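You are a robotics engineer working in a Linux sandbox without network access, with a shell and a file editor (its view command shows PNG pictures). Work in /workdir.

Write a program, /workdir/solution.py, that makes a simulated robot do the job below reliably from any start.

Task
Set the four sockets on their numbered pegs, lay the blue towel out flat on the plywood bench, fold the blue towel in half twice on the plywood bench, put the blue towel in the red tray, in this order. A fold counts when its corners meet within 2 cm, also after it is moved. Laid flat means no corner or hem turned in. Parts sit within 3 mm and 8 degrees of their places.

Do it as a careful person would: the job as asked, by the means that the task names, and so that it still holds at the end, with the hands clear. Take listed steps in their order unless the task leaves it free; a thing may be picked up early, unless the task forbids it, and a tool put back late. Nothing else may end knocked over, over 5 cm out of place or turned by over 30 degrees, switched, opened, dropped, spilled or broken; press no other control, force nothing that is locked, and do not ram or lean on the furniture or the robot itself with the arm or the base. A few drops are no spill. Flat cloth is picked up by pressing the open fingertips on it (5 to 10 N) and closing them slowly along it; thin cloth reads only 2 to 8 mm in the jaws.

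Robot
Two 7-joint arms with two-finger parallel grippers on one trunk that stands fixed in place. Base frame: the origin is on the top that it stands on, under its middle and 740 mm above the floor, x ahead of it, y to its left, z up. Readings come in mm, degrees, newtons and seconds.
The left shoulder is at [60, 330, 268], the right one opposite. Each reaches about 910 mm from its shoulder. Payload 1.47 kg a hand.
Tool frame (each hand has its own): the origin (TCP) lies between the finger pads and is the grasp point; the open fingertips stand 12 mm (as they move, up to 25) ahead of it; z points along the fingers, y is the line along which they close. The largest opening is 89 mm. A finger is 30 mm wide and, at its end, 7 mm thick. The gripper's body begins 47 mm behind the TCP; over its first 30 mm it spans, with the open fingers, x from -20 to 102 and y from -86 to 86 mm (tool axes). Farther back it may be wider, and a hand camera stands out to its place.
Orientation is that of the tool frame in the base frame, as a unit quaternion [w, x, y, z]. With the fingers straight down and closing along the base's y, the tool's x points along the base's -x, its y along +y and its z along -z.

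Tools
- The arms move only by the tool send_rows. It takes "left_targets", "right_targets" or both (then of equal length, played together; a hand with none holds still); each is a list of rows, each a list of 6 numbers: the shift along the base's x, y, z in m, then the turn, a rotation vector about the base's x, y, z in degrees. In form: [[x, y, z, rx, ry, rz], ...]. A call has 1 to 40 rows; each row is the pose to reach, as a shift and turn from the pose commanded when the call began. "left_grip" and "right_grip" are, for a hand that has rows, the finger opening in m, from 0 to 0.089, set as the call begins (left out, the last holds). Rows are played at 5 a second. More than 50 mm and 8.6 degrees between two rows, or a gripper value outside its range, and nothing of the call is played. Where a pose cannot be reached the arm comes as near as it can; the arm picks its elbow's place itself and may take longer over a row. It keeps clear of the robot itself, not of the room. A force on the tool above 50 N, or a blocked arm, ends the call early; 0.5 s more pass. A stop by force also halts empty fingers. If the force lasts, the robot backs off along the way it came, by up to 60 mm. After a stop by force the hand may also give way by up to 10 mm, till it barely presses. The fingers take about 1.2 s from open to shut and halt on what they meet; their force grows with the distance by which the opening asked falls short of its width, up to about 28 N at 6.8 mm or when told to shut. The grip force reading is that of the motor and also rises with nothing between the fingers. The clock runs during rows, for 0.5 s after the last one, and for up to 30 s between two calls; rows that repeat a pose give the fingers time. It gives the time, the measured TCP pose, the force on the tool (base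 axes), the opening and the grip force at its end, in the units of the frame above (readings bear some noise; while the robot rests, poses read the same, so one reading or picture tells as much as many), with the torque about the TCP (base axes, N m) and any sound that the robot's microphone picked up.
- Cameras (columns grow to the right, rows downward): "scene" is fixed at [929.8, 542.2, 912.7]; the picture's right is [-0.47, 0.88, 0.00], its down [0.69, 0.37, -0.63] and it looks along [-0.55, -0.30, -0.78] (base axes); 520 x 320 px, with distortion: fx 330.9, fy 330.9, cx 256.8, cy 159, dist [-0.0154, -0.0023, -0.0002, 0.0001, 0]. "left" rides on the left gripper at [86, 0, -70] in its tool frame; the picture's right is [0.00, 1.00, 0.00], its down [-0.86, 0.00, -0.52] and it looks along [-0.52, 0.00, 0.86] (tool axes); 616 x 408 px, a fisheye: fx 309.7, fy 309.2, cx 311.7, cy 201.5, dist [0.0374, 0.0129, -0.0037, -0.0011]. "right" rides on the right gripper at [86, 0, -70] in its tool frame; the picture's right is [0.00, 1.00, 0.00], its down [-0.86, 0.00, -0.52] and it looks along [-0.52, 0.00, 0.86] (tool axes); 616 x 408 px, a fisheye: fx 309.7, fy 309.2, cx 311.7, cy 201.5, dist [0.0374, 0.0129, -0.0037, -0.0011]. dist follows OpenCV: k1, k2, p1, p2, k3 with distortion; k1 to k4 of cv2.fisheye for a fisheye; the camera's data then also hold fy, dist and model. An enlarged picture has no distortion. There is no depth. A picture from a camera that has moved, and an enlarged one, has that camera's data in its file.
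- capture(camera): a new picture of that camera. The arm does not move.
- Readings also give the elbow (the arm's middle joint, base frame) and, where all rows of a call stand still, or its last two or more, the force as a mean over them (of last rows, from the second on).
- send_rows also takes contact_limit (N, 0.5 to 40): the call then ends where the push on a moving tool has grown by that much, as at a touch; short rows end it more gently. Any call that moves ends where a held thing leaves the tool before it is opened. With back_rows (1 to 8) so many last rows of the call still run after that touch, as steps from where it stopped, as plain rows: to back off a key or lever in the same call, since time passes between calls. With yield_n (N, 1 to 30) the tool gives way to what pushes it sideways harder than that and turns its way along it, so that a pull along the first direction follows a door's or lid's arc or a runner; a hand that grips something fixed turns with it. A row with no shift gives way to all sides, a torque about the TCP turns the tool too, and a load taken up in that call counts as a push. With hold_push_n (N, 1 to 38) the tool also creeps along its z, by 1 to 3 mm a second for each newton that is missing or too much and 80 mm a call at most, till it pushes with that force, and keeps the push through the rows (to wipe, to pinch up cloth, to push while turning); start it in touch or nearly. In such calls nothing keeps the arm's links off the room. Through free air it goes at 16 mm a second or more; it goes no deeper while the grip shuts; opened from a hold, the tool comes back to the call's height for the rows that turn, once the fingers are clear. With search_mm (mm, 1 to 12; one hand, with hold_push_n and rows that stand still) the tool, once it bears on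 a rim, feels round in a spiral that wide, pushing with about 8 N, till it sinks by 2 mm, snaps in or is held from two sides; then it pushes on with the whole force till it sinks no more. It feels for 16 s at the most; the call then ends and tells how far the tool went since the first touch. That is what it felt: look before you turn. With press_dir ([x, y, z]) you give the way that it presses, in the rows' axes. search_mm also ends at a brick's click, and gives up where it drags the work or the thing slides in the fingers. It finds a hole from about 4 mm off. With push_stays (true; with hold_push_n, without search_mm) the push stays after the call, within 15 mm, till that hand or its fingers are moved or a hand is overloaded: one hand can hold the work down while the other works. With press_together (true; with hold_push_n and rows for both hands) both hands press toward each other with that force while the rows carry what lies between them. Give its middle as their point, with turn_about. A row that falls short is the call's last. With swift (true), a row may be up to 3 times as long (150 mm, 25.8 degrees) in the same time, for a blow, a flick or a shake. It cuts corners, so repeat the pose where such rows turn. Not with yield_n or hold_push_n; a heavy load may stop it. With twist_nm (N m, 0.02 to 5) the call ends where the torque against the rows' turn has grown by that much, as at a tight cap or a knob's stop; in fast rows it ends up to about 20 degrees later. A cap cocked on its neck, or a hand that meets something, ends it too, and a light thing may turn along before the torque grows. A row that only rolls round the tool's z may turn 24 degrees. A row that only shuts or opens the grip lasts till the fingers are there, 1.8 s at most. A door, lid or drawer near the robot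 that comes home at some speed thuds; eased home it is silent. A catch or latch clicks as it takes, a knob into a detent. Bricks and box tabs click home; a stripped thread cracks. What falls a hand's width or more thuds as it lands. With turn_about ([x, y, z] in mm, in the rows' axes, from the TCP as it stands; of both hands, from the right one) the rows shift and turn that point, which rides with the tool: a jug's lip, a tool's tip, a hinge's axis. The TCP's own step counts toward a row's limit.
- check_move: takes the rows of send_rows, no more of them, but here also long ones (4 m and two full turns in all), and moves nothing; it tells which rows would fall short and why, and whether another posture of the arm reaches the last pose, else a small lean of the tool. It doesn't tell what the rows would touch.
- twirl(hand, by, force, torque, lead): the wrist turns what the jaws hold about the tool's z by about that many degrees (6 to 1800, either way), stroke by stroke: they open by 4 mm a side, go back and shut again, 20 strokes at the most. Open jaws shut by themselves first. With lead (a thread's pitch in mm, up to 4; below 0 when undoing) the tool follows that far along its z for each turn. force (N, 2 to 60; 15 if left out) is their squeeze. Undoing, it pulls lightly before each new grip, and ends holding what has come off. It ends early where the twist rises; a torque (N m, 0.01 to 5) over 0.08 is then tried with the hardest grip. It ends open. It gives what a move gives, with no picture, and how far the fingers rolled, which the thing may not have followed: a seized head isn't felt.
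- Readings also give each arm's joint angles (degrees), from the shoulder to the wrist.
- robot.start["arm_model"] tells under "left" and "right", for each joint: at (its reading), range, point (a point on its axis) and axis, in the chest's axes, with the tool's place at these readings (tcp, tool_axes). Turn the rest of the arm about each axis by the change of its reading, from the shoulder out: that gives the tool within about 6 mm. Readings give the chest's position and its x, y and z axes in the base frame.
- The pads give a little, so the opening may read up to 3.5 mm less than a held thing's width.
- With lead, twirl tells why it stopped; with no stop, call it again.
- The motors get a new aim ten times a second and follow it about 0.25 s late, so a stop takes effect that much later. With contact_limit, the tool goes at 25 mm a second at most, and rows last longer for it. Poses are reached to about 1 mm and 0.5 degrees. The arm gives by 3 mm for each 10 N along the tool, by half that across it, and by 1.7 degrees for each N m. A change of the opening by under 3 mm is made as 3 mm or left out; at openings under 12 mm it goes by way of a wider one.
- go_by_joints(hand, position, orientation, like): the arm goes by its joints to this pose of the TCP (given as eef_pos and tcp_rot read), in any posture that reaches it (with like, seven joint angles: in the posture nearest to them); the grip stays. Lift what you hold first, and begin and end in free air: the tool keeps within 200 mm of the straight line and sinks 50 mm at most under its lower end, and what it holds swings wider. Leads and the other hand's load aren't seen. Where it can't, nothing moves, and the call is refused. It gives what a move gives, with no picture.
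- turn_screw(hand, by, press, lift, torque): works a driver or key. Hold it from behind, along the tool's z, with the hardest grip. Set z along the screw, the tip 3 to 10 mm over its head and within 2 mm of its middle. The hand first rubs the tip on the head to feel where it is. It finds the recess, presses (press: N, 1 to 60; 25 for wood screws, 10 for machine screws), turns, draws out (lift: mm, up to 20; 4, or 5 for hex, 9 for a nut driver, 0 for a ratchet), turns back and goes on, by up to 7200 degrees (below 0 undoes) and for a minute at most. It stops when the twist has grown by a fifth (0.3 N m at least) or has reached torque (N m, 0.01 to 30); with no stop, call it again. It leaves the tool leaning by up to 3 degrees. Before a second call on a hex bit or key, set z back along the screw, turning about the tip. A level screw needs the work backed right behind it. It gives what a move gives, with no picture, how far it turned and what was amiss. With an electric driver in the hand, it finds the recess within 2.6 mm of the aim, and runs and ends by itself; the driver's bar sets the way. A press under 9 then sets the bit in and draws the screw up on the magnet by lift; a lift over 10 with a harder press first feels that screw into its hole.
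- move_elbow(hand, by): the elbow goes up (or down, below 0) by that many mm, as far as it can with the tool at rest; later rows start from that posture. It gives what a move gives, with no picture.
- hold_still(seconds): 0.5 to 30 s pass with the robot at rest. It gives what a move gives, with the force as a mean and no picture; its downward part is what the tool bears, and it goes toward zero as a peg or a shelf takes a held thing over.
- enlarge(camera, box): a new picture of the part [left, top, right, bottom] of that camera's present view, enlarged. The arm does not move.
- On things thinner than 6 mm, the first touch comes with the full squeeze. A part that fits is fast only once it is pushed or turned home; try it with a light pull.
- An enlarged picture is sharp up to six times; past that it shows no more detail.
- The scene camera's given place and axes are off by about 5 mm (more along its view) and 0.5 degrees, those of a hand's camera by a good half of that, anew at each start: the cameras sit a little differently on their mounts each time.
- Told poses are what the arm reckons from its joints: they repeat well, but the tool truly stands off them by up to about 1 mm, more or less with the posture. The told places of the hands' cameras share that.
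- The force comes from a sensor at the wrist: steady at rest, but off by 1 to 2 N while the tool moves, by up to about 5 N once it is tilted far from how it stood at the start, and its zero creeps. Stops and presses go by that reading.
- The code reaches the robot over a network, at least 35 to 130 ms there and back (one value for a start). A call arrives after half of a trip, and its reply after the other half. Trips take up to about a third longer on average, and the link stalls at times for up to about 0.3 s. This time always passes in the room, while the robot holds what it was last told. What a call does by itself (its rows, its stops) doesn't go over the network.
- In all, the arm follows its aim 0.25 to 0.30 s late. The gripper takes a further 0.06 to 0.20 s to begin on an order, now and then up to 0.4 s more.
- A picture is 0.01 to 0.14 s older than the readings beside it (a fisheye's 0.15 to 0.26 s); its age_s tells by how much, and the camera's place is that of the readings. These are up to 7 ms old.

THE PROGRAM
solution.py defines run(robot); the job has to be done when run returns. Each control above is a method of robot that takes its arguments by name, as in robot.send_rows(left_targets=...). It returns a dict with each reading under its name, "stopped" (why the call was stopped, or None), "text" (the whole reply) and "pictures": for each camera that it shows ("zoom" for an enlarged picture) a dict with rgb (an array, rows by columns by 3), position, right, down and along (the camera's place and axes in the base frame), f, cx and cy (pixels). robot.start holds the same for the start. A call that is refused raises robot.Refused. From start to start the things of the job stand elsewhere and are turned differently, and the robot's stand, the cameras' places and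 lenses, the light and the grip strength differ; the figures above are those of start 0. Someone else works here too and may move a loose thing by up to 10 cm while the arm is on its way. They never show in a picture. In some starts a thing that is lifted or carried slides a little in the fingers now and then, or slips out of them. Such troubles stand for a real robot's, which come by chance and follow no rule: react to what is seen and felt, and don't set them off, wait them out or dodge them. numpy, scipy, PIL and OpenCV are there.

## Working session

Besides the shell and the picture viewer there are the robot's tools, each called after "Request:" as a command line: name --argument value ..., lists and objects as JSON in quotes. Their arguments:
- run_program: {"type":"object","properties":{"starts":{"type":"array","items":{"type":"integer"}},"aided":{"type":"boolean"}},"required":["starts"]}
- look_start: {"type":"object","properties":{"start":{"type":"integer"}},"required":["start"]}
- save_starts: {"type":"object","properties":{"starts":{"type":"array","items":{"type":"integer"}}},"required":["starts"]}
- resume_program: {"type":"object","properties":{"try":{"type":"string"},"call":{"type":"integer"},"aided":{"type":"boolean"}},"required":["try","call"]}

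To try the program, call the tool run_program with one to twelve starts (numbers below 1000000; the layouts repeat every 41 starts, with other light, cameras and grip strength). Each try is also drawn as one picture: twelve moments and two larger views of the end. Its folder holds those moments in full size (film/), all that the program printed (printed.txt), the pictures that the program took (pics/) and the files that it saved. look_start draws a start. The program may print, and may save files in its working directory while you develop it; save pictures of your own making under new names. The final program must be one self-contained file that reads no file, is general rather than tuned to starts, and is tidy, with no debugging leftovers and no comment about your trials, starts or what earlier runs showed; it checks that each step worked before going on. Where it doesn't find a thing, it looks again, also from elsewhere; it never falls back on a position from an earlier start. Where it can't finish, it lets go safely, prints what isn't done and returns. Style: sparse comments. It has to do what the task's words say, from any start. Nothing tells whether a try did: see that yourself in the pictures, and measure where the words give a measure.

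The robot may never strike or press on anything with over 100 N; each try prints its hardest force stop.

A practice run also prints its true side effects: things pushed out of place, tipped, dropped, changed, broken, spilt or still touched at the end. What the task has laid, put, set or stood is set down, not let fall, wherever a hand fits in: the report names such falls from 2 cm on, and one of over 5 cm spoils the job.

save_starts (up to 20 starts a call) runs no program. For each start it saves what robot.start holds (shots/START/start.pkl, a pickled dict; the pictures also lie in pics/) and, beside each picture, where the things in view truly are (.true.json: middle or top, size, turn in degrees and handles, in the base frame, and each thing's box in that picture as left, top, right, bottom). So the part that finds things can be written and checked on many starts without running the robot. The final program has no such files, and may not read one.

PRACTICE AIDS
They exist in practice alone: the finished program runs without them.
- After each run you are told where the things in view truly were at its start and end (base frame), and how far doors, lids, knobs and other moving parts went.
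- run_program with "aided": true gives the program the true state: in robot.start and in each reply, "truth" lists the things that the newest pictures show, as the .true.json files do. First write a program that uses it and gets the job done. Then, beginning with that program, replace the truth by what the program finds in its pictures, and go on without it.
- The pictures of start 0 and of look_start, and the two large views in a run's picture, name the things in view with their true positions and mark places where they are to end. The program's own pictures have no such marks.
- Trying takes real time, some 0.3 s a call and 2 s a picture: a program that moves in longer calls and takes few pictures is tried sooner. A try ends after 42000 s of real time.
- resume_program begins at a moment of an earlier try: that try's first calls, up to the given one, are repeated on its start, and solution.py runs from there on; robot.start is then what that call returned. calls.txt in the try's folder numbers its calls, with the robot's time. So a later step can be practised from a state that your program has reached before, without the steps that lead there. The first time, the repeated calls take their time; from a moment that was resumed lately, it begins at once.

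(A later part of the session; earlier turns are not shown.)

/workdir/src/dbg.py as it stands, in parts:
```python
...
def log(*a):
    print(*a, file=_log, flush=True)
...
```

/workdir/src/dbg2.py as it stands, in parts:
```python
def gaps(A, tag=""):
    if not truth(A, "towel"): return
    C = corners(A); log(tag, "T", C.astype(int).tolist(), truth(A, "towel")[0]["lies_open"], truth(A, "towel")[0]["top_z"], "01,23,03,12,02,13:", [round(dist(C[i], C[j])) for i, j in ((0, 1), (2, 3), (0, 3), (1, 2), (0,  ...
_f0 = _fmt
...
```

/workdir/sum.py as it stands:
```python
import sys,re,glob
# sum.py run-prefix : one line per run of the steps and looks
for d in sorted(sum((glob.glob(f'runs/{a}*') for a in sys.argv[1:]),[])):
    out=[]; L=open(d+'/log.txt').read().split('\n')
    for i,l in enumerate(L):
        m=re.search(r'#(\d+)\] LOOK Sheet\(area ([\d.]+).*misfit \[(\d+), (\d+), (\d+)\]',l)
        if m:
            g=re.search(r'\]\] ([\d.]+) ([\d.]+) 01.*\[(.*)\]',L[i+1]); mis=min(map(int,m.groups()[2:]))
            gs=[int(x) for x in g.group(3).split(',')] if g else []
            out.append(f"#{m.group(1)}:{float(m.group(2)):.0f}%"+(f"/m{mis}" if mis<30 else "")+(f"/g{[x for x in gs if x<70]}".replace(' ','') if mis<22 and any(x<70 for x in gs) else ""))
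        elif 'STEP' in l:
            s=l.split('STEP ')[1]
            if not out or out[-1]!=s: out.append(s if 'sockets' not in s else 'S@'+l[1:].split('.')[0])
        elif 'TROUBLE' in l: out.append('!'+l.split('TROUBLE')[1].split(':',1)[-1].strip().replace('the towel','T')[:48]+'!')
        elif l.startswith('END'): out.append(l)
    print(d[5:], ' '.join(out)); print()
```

```bash
cd /workdir && for s in 0 1 3 38; do echo "=== $s"; sed -n '/sockets done/,$p' runs/081_start$s/log.txt | grep -v "^s towel" | sed -E 's/HALT stopped in row [0-9]+ \((left|right) hand\): the force on the tool changed.*\{.contact_limit.: [0-9.]+\}/TOUCH/; s/ q \[.*//; s/, .press_dir.: \[0, 0, -1\]//; s/01,23,03,12,02,13://; s/ +/ /g' | uniq | cut -c1-210 | head -34; done
```

```text
=== 0
[124.9 #19] STEP sockets done
 {'left': 89.0, 'right': 89.0} l t 130.3 [331.4 519.5 400.2] [-90. 10. 7.] F [ 0.3 -0.2 0. ] w 88.3 0.1
 {'left': 89.0, 'right': 89.0} r t 130.3 [ 330.4 -520.9 399.7] [90. 10. -7.] F [ 0. 0. -0.3] w 88.8 0.0
 {'left': 89.0, 'right': 89.0} l t 134.6 [482. 219.9 359.7] [ 0. 12. -3.] F [ 0.2 -0.1 -0.4] w 88.3 0.2
 {'left': 89.0, 'right': 89.0} r t 134.6 [ 479.9 -220.1 359.9] [ 0. 12. 3.] F [ 0.2 -0.2 -0.4] w 88.8 0.1
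 {'left': 89.0, 'right': 89.0} l t 138.7 [331.9 260.1 400.1] [90. 12. -3.] F [ 0.2 -0.1 -0.4] w 88.3 0.1
 {'left': 89.0, 'right': 89.0} r t 138.7 [ 329.9 -260.4 400.1] [-90. 12. 3.] F [ 0.4 -0.2 -0.4] w 88.8 0.0
TRAY Tray([542. 452.] 146 True) [([542.0, 450.0, 4.0], 56.0)]
 {'left': 89.0} l t 147.4 [363.8 135. 399.5] [ 0. 16. 0.] F [ 0. 0. -0.6] w 88.3 0.1
[148.5 #27] LOOK Sheet(area 27.7 box 249x213 hid 0 ([498. 68.] a121 f17) ([565. 199.] a83 f9) ([424. 233.] a119 f13) ([288. 63.] a98 f6)) misfit [189, 105, 80]
 T [[408, 83, 1], [549, 162, 1], [514, 208, 23], [303, 75, 1]] 0.28 53.0 [162, 250, 105, 62, 165, 261]
 {'left': 36.0} l t 151.1 [498.4 182.5 149.9] [13. 0. 0.] F [ 0.3 -0.1 -0.2] w 36.5 0.0
 {'left': 36.0} l t 155.0 [498.7 183.1 39.8] [13. 0. 0.] F [ 0.2 -0.1 0. ] w 36.5 0.1
 TOUCH l t 156.4 [499.3 182.3 30.5] [13. 0. 0.] F [0.3 0.2 1.4] w 36.5 0.0
 {'left': 0} {'hold_push_n': 7} l t 162.2 [499.6 183. 29.4] [13. 0. 0.] F [-0.3 -0.1 6.7] w 4.3 4.5
[162.2 #28 cpu0.6] take -> {left: ([496.9 183.6 24. 12.7 0. 0. ], Spot)}
[162.2 #28] STEP gather
[162.2 #28] STEP trail
 {'right': 36.0} r t 178.6 [329. 100.5 150.5] [-0. 0. 0.] F [ 0.1 -0.3 -0.4] w 35.9 0.0
[179.6 #29 cpu0.3] peek -> (Sheet(area 44.6 box 398x185 hid 267 ([363. 2.] a87 f3) ([411. 383.] a117 f13) ([273. 400.] a91 f2) ([260. 81.] a143 f17)), (Tip([363. 2.] a87 f3), Tip([260. 81.] a143 f17)))
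 PEEK T [[363, -1, 2], [361, 296, 1], [361, 424, 183], [348, 166, 1]] 0.42 198.0 [297, 316, 168, 223, 462, 131]
[179.6 #29 cpu0.3] find_end -> (Sheet(area 44.6 box 398x185 hid 267 ([363. 2.] a87 f3) ([411. 383.] a117 f13) ([273. 400.] a91 f2) ([260. 81.] a143 f17)), Tip([363. 2.] a87 f3))
 {'right': 36.0} r t 181.3 [351.5 50.6 150. ] [12. 0. 0.] F [ 0. 0.1 -0.4] w 35.9 0.0
 {'right': 36.0} r t 185.2 [351.5 50. 40.2] [12. 0. 0.] F [-0.1 -0.2 -0.3] w 35.9 0.0
 TOUCH r t 186.7 [351.7 50.3 27. ] [12. -0. 0.] F [-0.2 -0.3 0.9] w 35.9 0.2
 {'right': 0} {'hold_push_n': 7} r t 188.5 [353.4 51.3 26.2] [12. 0. 0.] F [ 0.2 -1.5 6.7] w 0.0 21.3
 {'right': 44.0} r t 189.4 [351.8 49.6 36.1] [12. 0. 0.] F [ 0. -0.3 -0.8] w 40.8 0.0
 TOUCH r t 190.8 [351. 50.1 25.9] [12. -0. -0.] F [-0.2 -0.5 0.4] w 44.0 0.2
 {'right': 0} {'hold_push_n': 9.799999999999999} r t 196.6 [352.5 51.8 26.7] [12. 0. 0.] F [ 0. -1.1 9.7] w 2.4 7.2
[196.6 #30 cpu0.3] take -> {right: ([352.3 51. 24. 12.3 0. 0. ], Spot)}
 {'left': 30} l t 200.2 [358.5 354.7 80.4] [87. 0. 0.] F [ 0.2 0.1 -0.2] w 30.5 0.0
[201.4 #30] STEP trail
 impossible {'left': '[ 207.1 15.4 24. -135. 0. 0. ]'} row 5: the arm would meet the robot's body; short by 27.0 mm and 57.0 
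 {'left': 36.0} l t 220.2 [163.6 -27.5 146.9] [45. 0. 0.] F [ 0.3 -0.1 0. ] w 36.5 0.0
=== 1
[112.3 #19] STEP sockets done
 {'left': 89.0, 'right': 89.0} l t 117.8 [330.2 519.7 400. ] [-90. 10. 7.] F [ 0. 0.4 -0.1] w 88.7 0.1
 {'left': 89.0, 'right': 89.0} r t 117.8 [ 330.3 -520.4 400.1] [90. 10. -7.] F [-0.1 0.7 0. ] w 88.3 0.0
 {'left': 89.0, 'right': 89.0} l t 122.0 [479.6 219.5 359.5] [ 0. 12. -3.] F [ 0. 0.2 -0.2] w 88.7 0.0
 {'left': 89.0, 'right': 89.0} r t 122.0 [ 480.2 -219.9 360.4] [ 0. 12. 3.] F [0.3 1.2 0.1] w 88.3 0.1
 {'left': 89.0, 'right': 89.0} l t 126.0 [330. 260.6 399. ] [90. 12. -3.] F [-0.2 0.2 0. ] w 88.7 0.1
 {'left': 89.0, 'right': 89.0} r t 126.0 [ 329.4 -260.1 399.5] [-90. 12. 3.] F [ 0.1 0.8 -0.3] w 88.3 0.0
TRAY Tray([627. 455.] 116 True) [([630.0, 457.0, 4.0], 27.0)]
 {'left': 89.0} l t 134.3 [301. 235.1 399.2] [ 0. 16. 0.] F [ 0. 0.2 -0.1] w 88.7 0.0
[135.4 #27] LOOK Sheet(area 24.5 box 251x201 hid 0 ([382. 141.] a124 f19) ([516. 218.] a92 f5) ([486. 270.] a132 f17) ([387. 319.] a108 f12) ([266. 301.] a108 f11) ([215. 246.] a94 f4)) misfit [191, 101, 72]
 T [[322, 214, 1], [474, 193, 1], [456, 256, 13], [237, 257, 1]] 0.25 57.0 [153, 219, 95, 67, 141, 245]
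 {'left': 36.0} l t 138.0 [447.3 234.4 150.2] [-14. 0. 0.] F [0.1 0.1 0. ] w 36.5 0.0
 {'left': 36.0} l t 141.9 [447.8 234.1 40.1] [-14. 0. 0.] F [-0.1 0.1 0.5] w 36.5 0.5
 TOUCH l t 143.3 [448.3 234.2 30.8] [-14. 0. -0.] F [0. 0.8 2. ] w 36.5 0.0
 {'left': 0} {'hold_push_n': 7} l t 145.5 [449.1 233.2 31.8] [-13. 0. 0.] F [-1.9 -1. 9.1] w 4.0 14.9
[145.5 #28 cpu0.7] take -> {left: ([448. 234.2 24. -13.7 0. -0. ], Spot)}
[145.5 #28] STEP gather
[145.5 #28] STEP trail
 {'right': 36.0} r t 162.7 [329.6 100.7 150.3] [-0. 0. 0.] F [ 0.2 -0.2 0.1] w 36.5 0.0
[163.8 #29 cpu0.3] peek -> (Sheet(area 28.8 box 291x161 hid 140 ([294. 109.] a71 f13) ([412. 126.] a61 f16) ([399. 393.] a87 f7) ([265. 399.] a93 f3) ([263. 146.] a126 f19)), (Tip([294. 109.] a71 f13), Tip([412
 PEEK T [[412, 123, 18], [395, 461, 101], [373, 473, 20], [283, 113, 1]] 0.28 191.0 [348, 372, 130, 85, 352, 379]
[163.8 #29 cpu0.3] find_end -> (Sheet(area 28.8 box 291x161 hid 140 ([294. 109.] a71 f13) ([412. 126.] a61 f16) ([399. 393.] a87 f7) ([265. 399.] a93 f3) ([263. 146.] a126 f19)), Tip([294. 109.] a71 f13))
[163.8 #29] STEP trail
 {'right': 36.0} r t 186.4 [330.2 100.6 149.3] [-0. 0. 0.] F [ 0.4 0.2 -0.4] w 36.5 0.1
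[187.5 #30 cpu0.2] peek -> (Sheet(area 29.1 box 304x167 hid 367 ([378. 109.] a133 f18) ([434. 122.] a109 f6) ([459. 372.] a118 f8) ([287. 400.] a77 f8) ([339. 133.] a124 f16)), (Tip([378. 109.] a133 f18), Tip([
 PEEK T [[347, 119, 2], [402, 346, 119], [414, 356, 25], [365, 135, 1]] 0.34 193.0 [261, 228, 24, 95, 247, 245]
[187.5 #30 cpu0.2] find_end -> (Sheet(area 29.1 box 304x167 hid 367 ([378. 109.] a133 f18) ([434. 122.] a109 f6) ([459. 372.] a118 f8) ([287. 400.] a77 f8) ([339. 133.] a124 f16)), Tip([378. 109.] a133 f18))
[187.5 #30] STEP trail
 {'right': 36.0} r t 209.2 [330.1 100.5 149.8] [-0. 0. 0.] F [0.4 0. 0.4] w 36.5 0.1
[210.3 #31 cpu0.3] peek -> (Sheet(area 31.0 box 291x174 hid 152 ([438. 151.] a96 f6) ([409. 390.] a85 f9) ([285. 400.] a106 f11) ([246. 314.] a129 f14) ([301. 122.] a99 f15)), (Tip([246. 314.] a129 f14), Tip([3
 PEEK T [[301, 134, 6], [398, 467, 106], [397, 446, 21], [313, 123, 1]] 0.32 193.0 [361, 334, 17, 88, 327, 370]
[210.3 #31 cpu0.3] find_end -> (Sheet(area 31.0 box 291x174 hid 152 ([438. 151.] a96 f6) ([409. 390.] a85 f9) ([285. 400.] a106 f11) ([246. 314.] a129 f14) ([301. 122.] a99 f15)), Tip([301. 122.] a99 f15))
 {'right': 36.0} r t 212.9 [354.6 200.8 149.9] [0. 0. 0.] F [0.5 0.2 0. ] w 36.5 0.0
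 {'right': 36.0} r t 217.0 [354.1 200.1 40.2] [0. 0. 0.] F [ 0.1 0.5 -0.3] w 36.5 0.0
=== 3
[165.7 #28] STEP sockets done
 {'left': 89.0, 'right': 89.0} l t 171.3 [329.9 519.8 401. ] [-90. 10. 7.] F [ 0. -0.3 -0.2] w 88.8 0.1
 {'left': 89.0, 'right': 89.0} r t 171.3 [ 330.7 -520.1 400.8] [90. 10. -7.] F [-0.3 0.1 -0.1] w 88.8 0.1
 {'left': 89.0, 'right': 89.0} l t 175.7 [479.7 219.9 360.9] [ 0. 12. -3.] F [-0.2 -0.1 0. ] w 88.8 0.0
 {'left': 89.0, 'right': 89.0} r t 175.7 [ 480.4 -219.1 359.8] [ 0. 12. 3.] F [0. 0.2 0. ] w 88.8 0.0
 {'left': 89.0, 'right': 89.0} l t 180.0 [329.8 259.5 400.9] [90. 12. -3.] F [ 0.1 -0.4 -0.4] w 88.8 0.1
 {'left': 89.0, 'right': 89.0} r t 180.0 [ 330.6 -259.6 399.7] [-90. 12. 3.] F [-0.1 0. -0.3] w 88.8 0.0
TRAY Tray([616. 392.] 116 True) [([616.0, 393.0, 4.0], 26.0)]
 {'left': 89.0} l t 189.4 [313. 133.9 400.7] [ 0. 16. 0.] F [ 0. -0.3 -0.2] w 88.8 0.0
[190.5 #36] LOOK Sheet(area 23.4 box 284x168 hid 0 ([437. 63.] a106 f14) ([479. 118.] a169 f33) ([514. 183.] a99 f6) ([462. 222.] a132 f18) ([365. 224.] a117 f13) ([290. 149.] a168 f30) ([238. 54.] a79 f9)) mis
 T [[348, 77, 1], [496, 156, 1], [451, 201, 21], [241, 75, 1]] 0.24 55.0 [168, 246, 107, 67, 162, 268]
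 {'right': 36.0} r t 201.3 [296.9 92.5 149.4] [34. 0. 0.] F [-0.1 0. 0.1] w 35.5 0.2
 {'right': 36.0} r t 205.4 [296.7 92.8 39.8] [34. 0. 0.] F [-0.1 -0.3 0. ] w 35.5 0.1
 TOUCH r t 207.0 [296.9 93.2 26.9] [34. 0. -0.] F [ 0.2 -0.1 1.3] w 35.5 0.1
 {'right': 0} {'hold_push_n': 7} r t 209.1 [298.4 93.8 26.5] [33. 0. -0.] F [ 0.3 -2.2 7.5] w 0.0 21.8
 {'right': 44.0} r t 210.5 [294.8 91.7 36.3] [34. 0. 0.] F [-0.2 -0.1 -0.2] w 44.0 0.1
 TOUCH r t 212.0 [295. 92. 26.3] [34. 0. -0.] F [-0.2 -0.3 1. ] w 44.0 0.1
 {'right': 0} {'hold_push_n': 9.799999999999999} r t 217.9 [296.8 92.8 26.5] [33. 1. 0.] F [-0.4 -3.2 11.6] w 0.0 0.9
[217.9 #37] TROUBLE in take: the pinch is empty
 {'right': 30} r t 220.3 [297. 93.3 27. ] [33. 1. 0.] F [-0.4 0.6 2.1] w 30.0 0.1
 {'right': 89.0} r t 226.2 [406. 62.8 394.4] [120. -8. 14.] F [-0.3 -0.1 -0.2] w 88.8 0.1
[227.3 #38] LOOK Sheet(area 24.6 box 283x179 hid 0 ([433. 60.] a94 f10) ([476. 112.] a155 f34) ([512. 178.] a96 f8) ([460. 220.] a135 f20) ([366. 226.] a120 f14) ([280. 161.] a158 f24) ([222. 68.] a80 f9)) misf
 T [[339, 83, 1], [496, 155, 1], [450, 198, 21], [227, 92, 1]] 0.26 53.0 [173, 248, 112, 66, 161, 276]
 {'right': 36.0} r t 231.7 [281.2 101.5 144.4] [30. 0. 0.] F [-0.3 -0.2 0.1] w 35.9 0.1
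 {'right': 36.0} r t 235.9 [281.1 101.6 34.7] [30. 0. 0.] F [-0.4 -0.2 -0.1] w 35.9 0.0
 TOUCH r t 237.3 [281.7 102.9 27.1] [30. -0. -0.] F [-0.2 0. 1.4] w 35.9 0.5
 {'right': 0} {'hold_push_n': 7} r t 239.4 [282.8 102.4 26.6] [30. -0. -0.] F [ 0.3 -1.8 6.1] w 0.0 22.0
 {'right': 44.0} r t 240.8 [281.5 102.5 36.6] [30. 0. 0.] F [-0.5 -0.4 -0.5] w 44.0 0.1
 TOUCH r t 242.3 [282.1 103.1 26.1] [30. -0. 0.] F [-0.5 -0.3 1.4] w 44.0 0.1
 {'right': 0} {'hold_push_n': 9.799999999999999} r t 248.2 [283.2 104.4 26.7] [30. -0. 0.] F [-0.8 -2.1 10.1] w 0.7 2.3
[248.2 #39 cpu0.8] take -> {right: ([283.1 103. 24. 29.7 0. 0. ], Spot)}
[248.2 #39] STEP gather
[248.2 #39] STEP trail
[254.4 #39] TROUBLE in trail: the towel slipped
=== 38
[117.2 #19] STEP sockets done
 {'left': 89.0, 'right': 89.0} l t 122.6 [330.6 519.8 399.7] [-90. 10. 7.] F [0. 0. 0.] w 88.3 0.0
 {'left': 89.0, 'right': 89.0} r t 122.6 [ 330.2 -519.6 400.6] [90. 10. -7.] F [-0.1 -0.2 0. ] w 88.8 0.0
 {'left': 89.0, 'right': 89.0} l t 126.9 [480.3 219.8 359.9] [ 0. 12. -3.] F [-0.2 -0.1 0. ] w 88.3 0.0
 {'left': 89.0, 'right': 89.0} r t 126.9 [ 480.4 -219.7 360.5] [ 0. 12. 3.] F [0.3 0. 0.3] w 88.8 0.0
 {'left': 89.0, 'right': 89.0} l t 130.9 [329.8 259.6 399.6] [90. 12. -3.] F [0.1 0. 0. ] w 88.3 0.1
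 {'left': 89.0, 'right': 89.0} r t 130.9 [ 329.4 -259.6 399.6] [-90. 12. 3.] F [-0.1 0. 0. ] w 88.8 0.0
TRAY Tray([ 217. -675.] 156 True) [([216.0, -684.0, 4.0], -114.0)]
 {'right': 89.0} r t 139.3 [ 192.8 -246.3 399.7] [-0. 16. -0.] F [ 0.2 -0.4 0.3] w 88.8 0.2
[140.4 #27] LOOK Sheet(area 26.3 box 276x188 hid 0 ([ 328. -317.] a111 f9) ([ 332. -101.] a78 f7) ([ 162. -243.] a105 f14) ([ 183. -378.] a89 f6)) misfit [172, 99, 55]
 T [[258, -214, 1], [170, -339, 1], [242, -360, 14], [343, -119, 1]] 0.27 60.0 [153, 262, 127, 76, 147, 280]
 {'right': 36.0} r t 144.1 [ 311.3 -168.3 149.7] [74. 0. 0.] F [-0.1 0.1 0.2] w 36.1 0.1
 {'right': 36.0} r t 148.1 [ 311.3 -167.6 39.7] [74. 0. 0.] F [-0.2 -0.1 0.4] w 36.1 0.2
 TOUCH r t 149.6 [ 311.8 -167.7 27. ] [74. -1. 0.] F [ 0.2 -0.4 2.4] w 36.1 0.0
 {'right': 0} {'hold_push_n': 7} r t 155.4 [ 312.5 -166.9 27. ] [74. -0. 0.] F [-1.4 0. 6.6] w 1.2 2.9
[155.4 #28 cpu0.6] take -> {right: ([ 312. -167.8 24. 73.6 0. 0. ], Spot)}
[155.4 #28] STEP gather
[155.4 #28] STEP trail
 HALT stopped in row 9 (right hand): the held thing left the tool; the commanded pose is now the measured one r t 157.8 [ 277.7 -130.5 305.7] [44. -0. -0.] F [ 0.2 0.1 -0.3] w 0.0 0.0
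[157.8 #28] TROUBLE in trail: a move was cut short: stopped in row 9 (right hand): the held thing left the tool; the commanded pose is now the measured one
[157.8 #28] TROUBLE in gather: a move was cut short: stopped in row 9 (right hand): the held thing left the tool; the commanded pose is now the measured one
 {'right': 30} r t 159.3 [ 278.1 -130.4 306.1] [44. -0. -0.] F [-0.2 -0.1 0. ] w 29.9 0.0
 {'right': 89.0} r t 164.2 [ 231.3 -192.5 399.3] [-60. 8. -14.] F [ 0. -0.1 0.1] w 88.8 0.1
[165.3 #29] LOOK Sheet(area 35.9 box 321x203 hid 0 ([ 237. -365.] a116 f15) ([ 294. -354.] a134 f34) ([415. -81.] a66 f18) ([ 193. -191.] a128 f20) ([ 187. -275.] a157 f28) ([ 175. -345.] a79 f12)) misfit [142,
 T [[266, -149, 1], [173, -320, 1], [294, -359, 2], [419, -105, 1]] 0.37 55.0 [195, 283, 159, 127, 212, 327]
 {'right': 36.0} r t 169.3 [ 353.1 -112.5 149.5] [26. 0. 0.] F [-0.4 0.1 0. ] w 36.1 0.0
 {'right': 36.0} r t 173.3 [ 352.5 -112.2 40.2] [26. 0. 0.] F [-0.3 0.3 0.3] w 36.1 0.1
 TOUCH r t 174.8 [ 353. -112.1 27.3] [26. 0. 0.] F [0. 0.1 1.7] w 36.1 0.0
 {'right': 0} {'hold_push_n': 7} r t 180.6 [ 353.9 -111.8 27.5] [26. 0. 0.] F [-0.3 -1. 7. ] w 2.8 5.6
[180.6 #30 cpu0.6] take -> {right: ([ 352.5 -112.4 24. 26.4 0. 0. ], Spot)}
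[180.6 #30] STEP gather
[180.6 #30] STEP trail
 impossible {'left': '[ 307.1 -104.6 24. -135. 0. 0. ]'} row 5: the arm would meet the robot's body; short by 41.0 mm and 63.0 
 {'left': 36.0} l t 197.4 [ 264.4 -147.3 150.1] [45. 0. 0.] F [ 0. 0. -0.1] w 35.6 0.1
```

```bash
cd /workdir && grep -n "def take" -A48 old/towel3.py | head -90; for r in 051 065 081; do echo $r; cat runs/${r}_*/log.txt 2>/dev/null | grep -E "^ +\{'(left|right)': 0\} \{'hold_push_n': 7," | sed -E 's/.* w ([0-9.]+) ([0-9.]+).*/\1/' | sort -n | tr '\n' ' '; echo; done
```

```text
176:    def take(self, options):
177-        grips = self.reach(options)
178-        for hand, (p, spot) in grips.items():
179-            self.spoilt.append(p)
180-            p = shifted(p, spot.update(self.glance(hand)) - spot.xy)
181-            self.arms.move(hand, self.hover(p))
182-            self.holding[hand] = copy.copy(spot)
183-            self.holding[hand].inward -= p[3]
184-            (self.scoop if spot.opening == SCOOP else self.pinch)(hand, p, spot)
185-            if self.arms.width(hand) < 0.7:
186-                raise Trouble("the pinch is empty")
187-            self.spoilt.pop()
188-        return grips
189-
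190-    def touch(self, hand, p):
191-        self.arms.move(hand, raised(p, 16))
192-        halt = self.arms.attempt({hand: [raised(p, -5)]}, contact_limit=4)
193-        if not halt or "reach" in halt:
194-            raise Trouble("the fingers met nothing")
195-
196-    def pinch(self, hand, p, spot):
197-        self.touch(hand, p)
198-        self.arms.grip(hand, 0, rows=2, hold_push_n=7, press_dir=[0, 0, -1])
199-        if self.arms.width(hand) < 0.7:
200-            self.arms.move(hand, raised(p, 16), grip=spot.opening + 8)
201-            self.touch(hand, p)
202-            self.arms.grip(hand, 0, rows=2, hold_push_n=10, press_dir=[0, 0, -1])
203-
204-    def scoop(self, hand, p, spot):
205-        """The inner finger pins the layers, the outer one sweeps their edges up against it."""
206-        arms, inward = self.arms, toward(spot.inward)
207-        self.touch(hand, p + np.r_[0, 0, 0, 0, 3 * inward])
208-        p = raised(arms.aim[hand], -2)
209-        arms.move(hand, p)
210-        for opening in (46, 38, 29, 21, 12, 0):
211-            step = shifted(p, (SCOOP - max(opening, 6)) / 2 * inward)
212-            arms.send({hand: [raised(step, fingertip(opening) - fingertip(SCOOP))]}, {hand: opening})
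213-
214-    def line(self):
215-        """Middle, heading and length of the line from the right fingertips to the left."""
216-        a, b = (tips_of(self.arms.aim[hand])[:2] for hand in HANDS)
217-        return (a + b) / 2, 90 + wrap(heading(a - b) - 90), dist(a, b)
218-
219-    def abreast(self, stations, turns):
220-        """Way points of both hands; a station is a line's middle, heading, length and height."""
221-        return {hand: [self.aloft(hand, middle + self.worker.side(hand) * span / 2 * toward(angle), z, angle + turns[hand])
222-                       for middle, angle, span, z in stations] for hand in HANDS}
223-
224-    def turns(self):
--
398:    def take_end(self, hand):
399-        """Takes the hanging towel's lowest corner with the other hand; one that lands folded is trailed anew."""
400-        free = other(hand)
401-        turns = (0, 90, -45, 45, -90) if self.holding[hand].corner else (0, 90, -45)
402-        for turn in turns:
403-            tail, d = self.trail(hand, turn)
404-            self.check_hold()
405-            try:
406-                sheet, tip = self.find_end(hand, tail, d)
407-                options = []
408-                for hem in sheet.hems([tip], 7.5 if turn in turns[:2] else 10):
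409-                    options += [(cost + max(0, 110 - hem.free) / 15 + (grips[free][0][3] / 100) ** 2, grips)
410-                                for cost, grips in self.singles([free], Spot.on_hem(sheet, hem))]
411-                if turn == turns[-1]:
412-                    xy = min(tip.xy + 95 * np.array([tip.inward, d]), key=lambda xy: -sheet.depth(xy))
413-                    options += self.singles([free], Spot.anywhere(xy, heading(d), heading(d)), 25)
414-                if options:
415-                    return self.take(options)
416-            except Trouble:
417-                if free in self.holding:
418-                    self.release([free])
419-        raise Trouble("no corner was found")
420-
421-    def put_down(self, hand):
422-        """Lowers this hand's hold to the bench, a little toward the open, and lets go."""
423-        p = self.arms.aim[hand]
424-        xy = tips_of(p)[:2] + 50 * unit(self.centre - p[:2])
425-        floor = self.bench.height(xy + Grid((0, 0), 60, 15).points()[..., :2], cloth=0).max()
426-        if tips_of(p)[2] > floor + 35:
427-            self.arms.attempt({hand: [self.aloft(hand, xy, floor + 30, p[3])]}, speed=150)
428-        self.release([hand])
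429-
430-    def keep_one(self):
431-        """After a mishap: lets go with all but one hand that still has the towel aloft, and names it."""
432-        arms = self.arms
433-        aloft = [hand for hand in self.holding if arms.width(hand) > 0.5 and arms.pos(hand)[2] > 90]
434-        for hand in [hand for hand in self.holding if hand not in aloft[:1]]:
435-            self.release([hand])
436-        return aloft[0] if aloft else None
437-
051
0.0 0.0 0.0 0.0 0.0 0.0 0.0 0.0 0.0 0.0 0.0 0.0 0.0 0.0 0.4 0.4 0.4 1.1 1.1 1.1 1.5 1.6 1.6 1.9 1.9 2.0 2.0 2.0 2.0 2.1 2.1 2.1 2.2 2.2 2.2 2.2 2.3 2.3 2.3 2.3 2.3 2.3 2.3 2.3 2.3 2.3 2.3 2.3 2.3 2.3 2.3 2.3 2.3 2.3 2.3 2.4 2.4 2.4 2.4 2.4 2.4 2.4 2.4 2.4 2.4 2.4 2.4 2.4 2.4 2.4 2.4 2.4 2.4 2.4 2.4 2.4 2.4 2.4 2.4 2.4 2.4 2.5 2.5 2.5 2.5 2.5 2.5 2.5 2.5 2.5 2.5 2.5 2.5 2.5 2.5 2.5 2.5 2.7 2.7 2.7 2.7 2.7 2.7 2.7 2.7 2.7 2.7 2.7 2.7 2.7 2.7 2.7 2.7 2.7 2.7 2.7 2.7 2.7 2.7 2.7 2.7 2.7 2.7 2.7 2.7 2.7 2.7 2.7 2.8 2.8 2.8 2.8 2.8 2.8 2.8 2.8 2.8 2.8 2.8 2.8 2.8 2.8 2.9 2.9 2.9 2.9 2.9 2.9 2.9 2.9 2.9 2.9 2.9 2.9 2.9 2.9 2.9 2.9 2.9 2.9 2.9 2.9 2.9 2.9 2.9 2.9 3.0 3.0 3.0 3.0 3.1 3.1 3.2 3.2 3.2 3.2 3.2 3.2 3.2 3.2 3.2 3.2 3.2 3.2 3.2 3.2 3.2 3.3 3.3 3.3 3.5 3.5 3.5 3.5 3.5 3.5 3.5 3.5 3.5 3.6 3.6 3.7 3.7 3.7 3.7 3.7 3.7 3.9 3.9 3.9 3.9 3.9 4.0 4.0 4.0 4.1 4.1 4.1 4.1 4.1 4.1 4.3 4.4 4.4 4.4 4.4 4.5 4.7 4.8 4.8 4.8 4.8 4.8 4.8 4.9 5.1 5.2 5.3 5.5 5.5 5.5 5.6 5.9 5.9 6.2 6.5 6.8 6.8 7.6 8.4 9.5 9.5 9.7 
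065
0.0 0.0 0.0 0.0 0.0 0.0 0.5 1.2 1.5 1.5 1.6 1.7 1.9 1.9 2.0 2.0 2.2 2.2 2.2 2.3 2.3 2.3 2.3 2.3 2.3 2.3 2.3 2.3 2.3 2.3 2.3 2.3 2.3 2.3 2.3 2.4 2.4 2.4 2.4 2.4 2.4 2.4 2.4 2.4 2.4 2.4 2.4 2.4 2.4 2.4 2.4 2.5 2.5 2.5 2.5 2.5 2.5 2.5 2.5 2.5 2.5 2.5 2.7 2.7 2.7 2.7 2.7 2.7 2.7 2.7 2.7 2.7 2.7 2.7 2.7 2.7 2.7 2.7 2.7 2.8 2.8 2.8 2.9 2.9 2.9 2.9 2.9 2.9 2.9 2.9 2.9 2.9 2.9 2.9 2.9 3.0 3.0 3.1 3.2 3.2 3.2 3.2 3.2 3.2 3.2 3.2 3.2 3.2 3.2 3.2 3.2 3.2 3.2 3.3 3.3 3.3 3.3 3.5 3.5 3.6 3.6 3.7 3.7 3.7 3.7 3.9 3.9 4.0 4.1 4.1 4.1 4.1 4.3 4.3 4.4 4.4 4.4 4.4 4.5 4.5 4.8 4.8 4.8 5.1 5.1 5.2 5.7 5.9 6.1 6.4 6.7 6.8 6.8 7.1 7.2 7.3 7.5 7.6 8.0 8.0 8.1 9.5 10.0 
081
0.0 0.0 0.0 0.0 0.0 0.0 0.0 0.0 0.0 0.0 0.0 0.0 0.0 0.0 0.0 0.0 0.0 0.8 0.8 1.1 1.1 1.1 1.2 1.5 1.5 1.5 1.6 1.6 1.6 1.6 1.9 1.9 2.0 2.0 2.0 2.0 2.0 2.2 2.3 2.3 2.3 2.3 2.4 2.5 2.5 2.5 2.5 2.5 2.8 2.8 2.9 2.9 2.9 3.2 3.2 3.2 3.2 3.2 3.3 3.5 3.5 3.5 3.5 3.6 3.6 4.0 4.0 4.0 4.1 4.3 4.4 4.4 4.8 5.1 5.3 5.5 5.6 5.9 6.4 6.7 6.8 8.0 8.1 8.9 
```

```bash
cd /workdir && ls runs | wc -l; ls runs | head -5; df -h /workdir | tail -1; nproc; free -g; grep -n "hold_push" runs/081_start0/calls.txt | head; sed -n 105,125p runs/081_start0/calls.txt | cut -c1-300
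```

```text
146
005_start0
006_start0
007_start0
008_start0
009_start1
/dev/vda        252G  4.9G   77G   6% /
2
               total        used        free      shared  buff/cache   available
Mem:               3           0           3           0           0           3
Swap:              0           0           0
105 139.8 s capture
106 139.8 s capture
107 141.6 s capture
108 144.2 s send_rows
109 144.3 s check_move
110 147.4 s send_rows
111 148.5 s hold_still
112 148.5 s capture
113 149.1 s check_move
114 151.1 s send_rows
115 152.1 s hold_still
116 152.2 s capture
117 154.2 s send_rows
118 155.0 s send_rows
119 156.4 s send_rows
120 162.2 s send_rows
121 162.3 s check_move
122 166.1 s send_rows
123 167.7 s hold_still
124 173.3 s send_rows
125 173.4 s check_move
```

```bash
cd /workdir && cat > tmp/pin.py <<'E'
import re,glob,sys
import numpy as np
for pre in sys.argv[1:]:
    rows=[]
    for f in sorted(glob.glob(f'runs/{pre}_*/log.txt')):
        L=open(f).read().split('\n')
        for i,l in enumerate(L):
            m=re.search(r"^ +\{'(left|right)': 0\} \{'hold_push_n': 7,.* t ([\d.]+) \[(.*?)\] \[(.*?)\] F \[(.*?)\] w ([\d.]+) ([\d.]+)",l)
            if m:
                p=re.search(r" t ([\d.]+) \[(.*?)\] \[(.*?)\] F \[(.*?)\] w ([\d.]+)",L[i-1])
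                if not p: continue
                rows.append((float(m[2])-float(p[1]), float(m[6]), float(p[4].split()[2]), float(p[2].split()[2]), float(m[3].split()[2]), float(m[5].split()[2])))
    R=np.array(rows)
    print(pre,len(R))
    for lo,hi in ((0,2.6),(2.6,4.5),(4.5,9)):
        s=R[(R[:,0]>=lo)&(R[:,0]<hi)]
        if len(s): print('  dur',lo,hi,'n',len(s),'empty',(s[:,1]<0.7).sum(),'weak',(s[:,1]<1.7).sum(),'Fz before',s[:,2].mean().round(1),'z before',np.median(s[:,3]),'z after',np.median(s[:,4]),'F after',np.median(s[:,5]))
E
python3 tmp/pin.py 051 065 081; grep -n "hold_push_n\|pinch" log.txt | head -5
```

```text
051 237
  dur 0 2.6 n 67 empty 10 weak 14 Fz before 1.8 z before 26.8 z after 26.8 F after 6.7
  dur 2.6 4.5 n 13 empty 0 weak 0 Fz before 1.9 z before 27.0 z after 27.2 F after 6.9
  dur 4.5 9 n 157 empty 7 weak 9 Fz before 1.8 z before 26.8 z after 26.8 F after 6.9
065 163
  dur 0 2.6 n 65 empty 4 weak 7 Fz before 1.7 z before 27.0 z after 27.1 F after 7.3
  dur 2.6 4.5 n 13 empty 0 weak 1 Fz before 1.9 z before 26.9 z after 27.0 F after 7.1
  dur 4.5 9 n 85 empty 3 weak 3 Fz before 1.6 z before 26.5 z after 26.5 F after 7.0
081 84
  dur 0 2.6 n 27 empty 11 weak 15 Fz before 1.5 z before 27.3 z after 27.3 F after 7.4
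  dur 2.6 4.5 n 8 empty 2 weak 3 Fz before 1.4 z before 27.5 z after 27.45 F after 7.050000000000001
  dur 4.5 9 n 49 empty 4 weak 12 Fz before 1.6 z before 27.2 z after 27.0 F after 7.0
```

```bash
cd /workdir && python3 sum.py 065 | cut -c1-420 | grep .
```

```text
065_start0 S@123 #26:28% gather trail take_peak #39:58% gather trail !no two corners were found! #51:50% gather trail !T slipped! !T slipped! !end late! END 794.0
065_start1 S@158 #33:25% gather trail take_peak #41:89% spread #44:96%/m27 spread #47:95%/m23 spread #50:96%/m22 spread #53:96%/m23 spread #56:96%/m29 spread !end late! END 656.6
065_start12 S@130 #26:26% gather trail take_peak #33:63% spread #36:92% spread #39:94% spread #42:95% spread #45:94% spread #48:95% spread #51:96% spread !end late! END 660.9
065_start13 S@106 #26:25% gather !the pinch is empty! #28:26% gather trail !no two corners were found! #40:4% gather !T is out of reach! !there is no view of T! !there is no view of T! !there is no view of T! !there is no view of T! !there is no view of T! !there is no view of T! !there is no view of T! !there is no view of T! !there is no view of T! !there is no view of T! !there is no view of T! !there is no view o
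065_start17 S@110 #26:24% gather trail !no two corners were found! #39:29% gather trail !a move was cut short: stopped in row 10 (right h! !a move was cut short: stopped in row 10 (right h! #48:30% gather trail take_peak !T is not in sight! !T is not in sight! !end late! END 665.5
065_start2 S@147 #33:26% gather trail !T does not lie as expected! !T does not lie as expected! #37:14% gather trail !T is not in sight! !T is not in sight! #40:14% gather trail !T is not in sight! !T is not in sight! #43:14% gather trail !T is not in sight! !T is not in sight! #46:13% gather trail !T is not in sight! !T is not in sight! #49:13% gather trail !T is not in sight! !T is not in sight! #52:16% gather trai
065_start21 S@172 #30:25% gather trail !no two corners were found! #43:40% gather trail take_peak !end late! END 633.8
065_start26 S@127 #29:24% gather trail take_peak #40:61% gather trail !no two corners were found! #53:19% gather trail take_peak !end late! END 807.1
065_start3 S@149 #31:24% gather trail !no two corners were found! #43:34% gather trail !no two corners were found! !end late! END 652.9
065_start38 S@115 #26:26% gather trail !a move was cut short: stopped in row 20 (right h! !a move was cut short: stopped in row 20 (right h! #28:18% gather trail take_peak #42:88% spread #45:84% spread #48:91% spread #51:90% spread !end late! END 663.3
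065_start6 S@112 #26:24% gather trail take_peak #38:87% spread #41:96% spread #44:97%/m16 spread #47:95% spread #50:94%/m27 spread !end late! END 641.9
065_start7 S@179 #30:26% gather trail take_peak #38:90% spread #41:97%/m25 spread #44:96% spread !T slipped! #47:25% gather trail take_peak !end late! END 659.4
```

```bash
cd /workdir && cat src/base.py | sed -n 1,161p; cat src/bench.py; grep -n "class Worker" -A75 src/*.py | cut -d- -f3- | head -110
```

```text
import contextlib
import copy
import itertools
import math

import cv2
import numpy as np
from scipy import ndimage, optimize, spatial
from scipy.spatial.transform import Rotation

HANDS = ("left", "right")
OPEN = 89.0
UP = np.array([0.0, 0.0, 1.0])


class Trouble(Exception):
    pass


def other(hand):
    return "right" if hand == "left" else "left"


def wrap(angle, period=360.0):
    return (angle + period / 2) % period - period / 2


def unit(v):
    v = np.asarray(v, float)
    return v / max(np.linalg.norm(v), 1e-9)


def heading(v):
    return math.degrees(math.atan2(v[1], v[0]))


def toward(angle):
    return np.array([math.cos(math.radians(angle)), math.sin(math.radians(angle))])


def at(xy, z):
    return np.array([xy[0], xy[1], z], float)


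def dist(a, b):
    return float(np.linalg.norm(np.asarray(a, float) - np.asarray(b, float)))


def across(v):
    return np.array([-v[1], v[0]])


def pose(xy, z, yaw, lean=(0.0, 0.0)):
    """Position, heading of the camera side, and the level direction (degrees long) in which the fingers swing."""
    return np.array([xy[0], xy[1], z, yaw, lean[0], lean[1]], float)


def swing(lean):
    return Rotation.from_rotvec([lean[1], -lean[0], 0.0], degrees=True)


def tool_rot(p):
    return swing(p[4:]) * Rotation.from_euler("ZX", [p[3], 180.0], degrees=True)


def pose_of(pos, rot, near_yaw):
    fingers = rot.apply(UP)
    lean = unit(fingers[:2]) * math.degrees(math.acos(np.clip(-fingers[2], -1, 1)))
    yaw = heading((swing(lean).inv() * rot).apply([1, 0, 0]))
    return pose(pos, pos[2], near_yaw + wrap(yaw - near_yaw), lean)


def pitched(xy, z, yaw, pitch):
    return pose(xy, z, yaw, pitch * toward(yaw))


def raised(p, by):
    return p + [0, 0, by, 0, 0, 0]


class Picture:
    def __init__(self, data):
        self.data = data
        self.rgb = np.ascontiguousarray(data["rgb"]).astype(np.uint8)
        self.pos = np.array(data["position"], float)
        self.axes = np.array([data["right"], data["down"], data["along"]], float)
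        self.f = np.array([data["f"], data.get("fy", data["f"])], float)
        self.c = np.array([data["cx"], data["cy"]], float)
        self.model = data.get("model")
        self.k = np.array(data.get("dist", np.zeros(5)), float)
        self.h, self.w = self.rgb.shape[:2]

    def project(self, points):
        q = (np.asarray(points, float) - self.pos) @ self.axes.T
        k = self.k
        if self.model == "fisheye":
            r = np.maximum(np.hypot(q[..., 0], q[..., 1]), 1e-9)
            t = np.arctan2(r, q[..., 2])
            t2 = t * t
            bent = t * (1 + t2 * (k[0] + t2 * (k[1] + t2 * (k[2] + t2 * k[3]))))
            uv = q[..., :2] * (np.where(t < 1.4, bent, 9.0) / r)[..., None]
        else:
            uv = q[..., :2] / np.maximum(q[..., 2:], 1e-3)
            r2 = np.minimum((uv ** 2).sum(-1, keepdims=True), 2.0)
            uv = uv * (1 + r2 * (k[0] + r2 * k[1]))
        return uv * self.f + self.c

    def rays(self, pixels):
        uv = (np.asarray(pixels, float) - self.c) / self.f
        bent = np.maximum(np.linalg.norm(uv, axis=-1, keepdims=True), 1e-9)
        k, t = self.k, bent
        for _ in range(8):
            t2 = t * t
            if self.model == "fisheye":
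                t = bent / (1 + t2 * (k[0] + t2 * (k[1] + t2 * (k[2] + t2 * k[3]))))
            else:
                t = bent / (1 + t2 * (k[0] + t2 * k[1]))
        if self.model != "fisheye":
            t = np.arctan(t)
        return np.concatenate([uv / bent * np.sin(t), np.cos(t)], -1) @ self.axes

    def on_plane(self, pixels, z):
        d = self.rays(pixels)
        return self.pos + d * ((z - self.pos[2]) / np.minimum(d[..., 2:], -1e-3))

    def shows(self, points, margin=0):
        uv = self.project(points)
        return ((uv >= margin) & (uv <= np.array([self.w, self.h]) - 1 - margin)).all(-1)

    def sample(self, points, image):
        uv = self.project(points).astype(np.float32)
        return cv2.remap(image, uv[..., 0], uv[..., 1], cv2.INTER_LINEAR)

    def placed(self, pos, axes):
        twin = copy.copy(self)
        twin.pos, twin.axes = pos, axes
        return twin

    def nudged(self, error):
        """Corrected by a shift along the camera's own axes and a roll."""
        turn = Rotation.from_rotvec(error[3] * self.axes[2], degrees=True)
        return self.placed(self.pos + error[:3] @ self.axes, turn.apply(self.axes))


class Grid:
    """A raster on the bench: columns along x, rows along y."""

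    def __init__(self, centre, half, step):
        self.step = step
        self.shape = tuple(int(2 * h / step) + 1 for h in np.broadcast_to(half, 2)[::-1])
        self.origin = np.asarray(centre[:2], float) - (np.array(self.shape[::-1]) - 1) * step / 2

    def points(self, z=0.0):
        v, u = np.indices(self.shape)
        return np.dstack([self.origin[0] + u * self.step, self.origin[1] + v * self.step, np.full(self.shape, z)])

    def xy(self, cells):
        return self.origin + np.asarray(cells, float) * self.step

    def cells(self, xy):
        return (np.asarray(xy, float)[..., :2] - self.origin) / self.step
class Bench:
    """What is known to stand on the bench, as seen from above."""

    def __init__(self):
        self.grid = Grid((350, 0), (750, 1000), 5)
        self.rail, self.sockets = None, {}

    def votes(self, pictures, kind, z):
        """In how many pictures each cell at height z is of that kind."""
        points, total = self.grid.points(z), 0
        for picture in pictures:
            steep = np.linalg.norm(points[..., :2] - picture.pos[:2], axis=2) < 1.9 * (picture.pos[2] - z)
            total = total + steep * picture.sample(points, kind(picture).astype(np.float32))
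        return total

    def draw(self, pictures):
        wood = self.votes(pictures, woody, 0) > 0.6
        self.wood = ndimage.binary_opening(wood, np.ones((3, 3)))
        labels = ndimage.label(self.wood)[0]
        self.wood = (np.bincount(labels.ravel()) > 400)[labels] & self.wood
        box = cv2.boxPoints(cv2.minAreaRect(cv2.findNonZero(self.wood.astype(np.uint8))))
        self.top = cv2.fillConvexPoly(np.zeros(wood.shape, np.uint8), box.round().astype(np.int32), 1) > 0
        self.corners = self.grid.xy(box)
        self.wall = self.backboard(pictures)
        self.cloth = self.largest((self.votes(pictures, clothy, 10) > 0.6) & ~wood)
        self.tray = self.largest((self.votes(pictures, lambda p: dyed(p, 0), 15) > 0.6) & ~wood)
        self.relief = ndimage.grey_dilation(np.maximum(130.0 * self.wall, 30.0 * self.tray), 3)

    def backboard(self, pictures):
        """All that lies beyond the side on which blue paint stands."""
        def blue(side):
            line = np.linspace(at(side[0], 50), at(side[1], 50), 60)[None]
            seen = np.concatenate([p.sample(line, p.tint)[p.shows(line)] @ [-1, 1] > 0.7 for p in pictures])
            return (seen.sum() + 1) / (len(seen) + 2)

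        a, b = max(zip(self.corners, np.roll(self.corners, -1, 0)), key=blue)
        return (self.grid.points()[..., :2] - a) @ unit(a + b - 2 * self.corners.mean(0)) > -10

    def largest(self, mask):
        """The largest broad patch that lies within the plywood's outline."""
        labels = ndimage.label(ndimage.binary_opening(mask & self.top, np.ones((5, 5))))[0]
        return ndimage.binary_fill_holes(labels == 1 + np.argmax(np.bincount(labels.ravel(), minlength=2)[1:]))

    def lookup(self, raster, xy):
        cells = np.clip(np.rint(self.grid.cells(xy)).astype(int), 0, np.array(raster.shape[::-1]) - 1)
        return raster[cells[..., 1], cells[..., 0]]

    def height(self, xy, without=None, margin=2.0, cloth=55.0):
        top = np.maximum(self.lookup(self.relief, xy), RAIL_TOP * (self.rail.gap(xy) < margin))
        top = np.maximum(top, cloth * self.lookup(self.cloth, xy))
        discs = [(self.rail.peg(k), 7, PEG_TOP) for k in range(4)] + [(np.zeros(2), 50, 125)]
        for k, socket in self.sockets.items():
            if k != without:
                z = socket.middle[2] + (LENGTH / 2 if socket.tilt < 30 else socket.radius)
                discs += [(socket.middle[:2] + d * socket.axis[:2], socket.radius + 0.5, z) for d in (-14, 0, 14)]
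        centres, radii, heights = (np.array(v) for v in zip(*discs))
        inside = ((xy[..., None, :] - centres) ** 2).sum(-1) < (radii + margin) ** 2
        return np.maximum(top, (inside * heights).max(-1))

    def candidates(self, pictures, k):
        """Where the k-th socket may be, likeliest first."""
        spots = []
        ring = 38 * np.array([toward(a) for a in range(0, 360, 20)])
        for picture in pictures:
            for xy, area, _ in marks(picture, k, 10):
                if (dist(xy, self.rail.tag(k)) > 16 and self.lookup(self.wood, xy + ring).mean() > 0.25
                        and not self.lookup(self.tray, xy)):
                    weight = min(area, 150) * (0.1 if self.lookup(self.cloth, xy) else 1)
                    spots.append((xy - 0.6 * RADII[k] * unit(picture.pos[:2] - xy), weight))
        found = []
        while spots:
            support = [sum(w for b, w in spots if dist(a, b) < 20) for a, _ in spots]
            middle = spots[int(np.argmax(support))][0]
            near = [spot for spot in spots if dist(spot[0], middle) < 20]
            found.append(np.average([xy for xy, _ in near], 0, [w for _, w in near]))
            spots = [spot for spot in spots if dist(spot[0], middle) > 35]
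        return found

    def clearing(self, k, near):
        """Open places on the bench, roomy and close ones first."""
        cells = self.grid.points()[::6, ::6, :2].reshape(-1, 2)
        filled = ndimage.binary_closing(self.wood, np.ones((11, 11)))
        room = self.lookup(ndimage.distance_transform_edt(filled) * self.grid.step, cells)
        room = np.minimum(room, self.rail.gap(cells))
        for j, socket in self.sockets.items():
            if j != k:
                room = np.minimum(room, np.linalg.norm(cells - socket.middle[:2], axis=1) - 20)
        worth = 5 * np.minimum(room, 80) - np.linalg.norm(cells - near, axis=1) - 5 * np.maximum(130 - cells[:, 0], 0)
        places = []
        for i in np.argsort(-worth):
            if room[i] > 45 and len(places) < 6 and all(dist(cells[i], p) > 70 for p in places):
                places.append(cells[i])
        return places
src/sockets.py:9:class Worker:
    def __init__(self, robot):
        self.arms = Arms(robot)
        self.eyes = Eyes(self.arms)
        self.bench = Bench()

    def side(self, hand):
        return 1 if hand == "left" else -1

    def park(self, hand):
        """Out of the way, in a plain posture."""
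        arms, side = self.arms, self.side(hand)
        rest = pose((200, 620 * side), 300, 60 * side)
        if dist(arms.aim[hand], rest) > 5 and not arms.astray(hand):
            arms.withdraw(hand, 110)
            arms.attempt({hand: arms.way(hand, rest, TRAVEL)})
        if dist(arms.aim[hand], rest) > 5 or arms.astray(hand):
            arms.unwind(hand, rest, [-64, -32, 0, 134, 0, 78, 0])
        if dist(arms.aim[hand], rest) > 5:
            arms.unwind(hand, pose(arms.shoulder[hand][:2] + [330, 0], 320, 0), [0, -10, 0, 120, 0, 60, 0])
            arms.attempt({hand: arms.way(hand, rest, TRAVEL)})

    def survey(self, views):
        arms, shots = self.arms, {h: [] for h in HANDS}
        for x, y, z, yaw in views:
            ways = {}
            for hand in HANDS:
                xy = (x, y * self.side(hand))
                goal = pose(xy, z, yaw * self.side(hand), 12 * arms.outward(hand, xy))
                ways[hand] = [arms.here(hand, z=max(arms.aim[hand][2], 230)), goal]
            arms.attempt(ways, grips={h: OPEN for h in HANDS})
            for hand in HANDS:
                shots[hand].append(self.eyes.take(hand))
        for hand in HANDS:
            if hand not in self.eyes.error:
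                self.eyes.learn(hand, shots[hand])
        return [self.eyes.develop(hand, shot) for hand in HANDS for shot in shots[hand]]


class SocketSetter:
    def __init__(self, worker):
        self.worker, self.arms, self.eyes, self.bench = worker, worker.arms, worker.eyes, worker.bench
        self.seated = set()
        self.busy = None
        self.spoilt, self.blind, self.missing = [], [], []

    def set_all(self):
        bench = self.bench
        pictures = self.worker.survey(VIEWS)
        bench.rail = Rail.spot(pictures)
        if bench.rail is None:
            pictures += self.worker.survey(MORE_VIEWS)
            bench.rail = Rail.spot(pictures)
        if bench.rail is None:
            raise Trouble("the pegs were not found")
        bench.draw(pictures)
        self.pictures = pictures
        for k in range(4):
            for xy in bench.candidates(pictures, k)[:1]:
                bench.sockets[k] = Socket(k, at(xy, 0))
        self.measure_rail()
        order = sorted(range(4), key=lambda k: -dist(bench.sockets[k].foot[:2], bench.rail.middle) if k in bench.sockets else 0)
        for k in 12 * order:
            if k not in self.seated and self.missing.count(k) < 2:
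                try:
                    self.step(k)
                except Trouble:
                    if self.busy:
                        self.worker.park(self.busy)
                    self.busy = None
        if len(self.seated) < 4:
            raise Trouble("not on its peg: socket " + ", ".join(str(SIZES[k]) for k in range(4) if k not in self.seated))

    def step(self, k):
        """Finds the socket and brings it one move nearer to its peg."""
        socket = self.locate(k)
```

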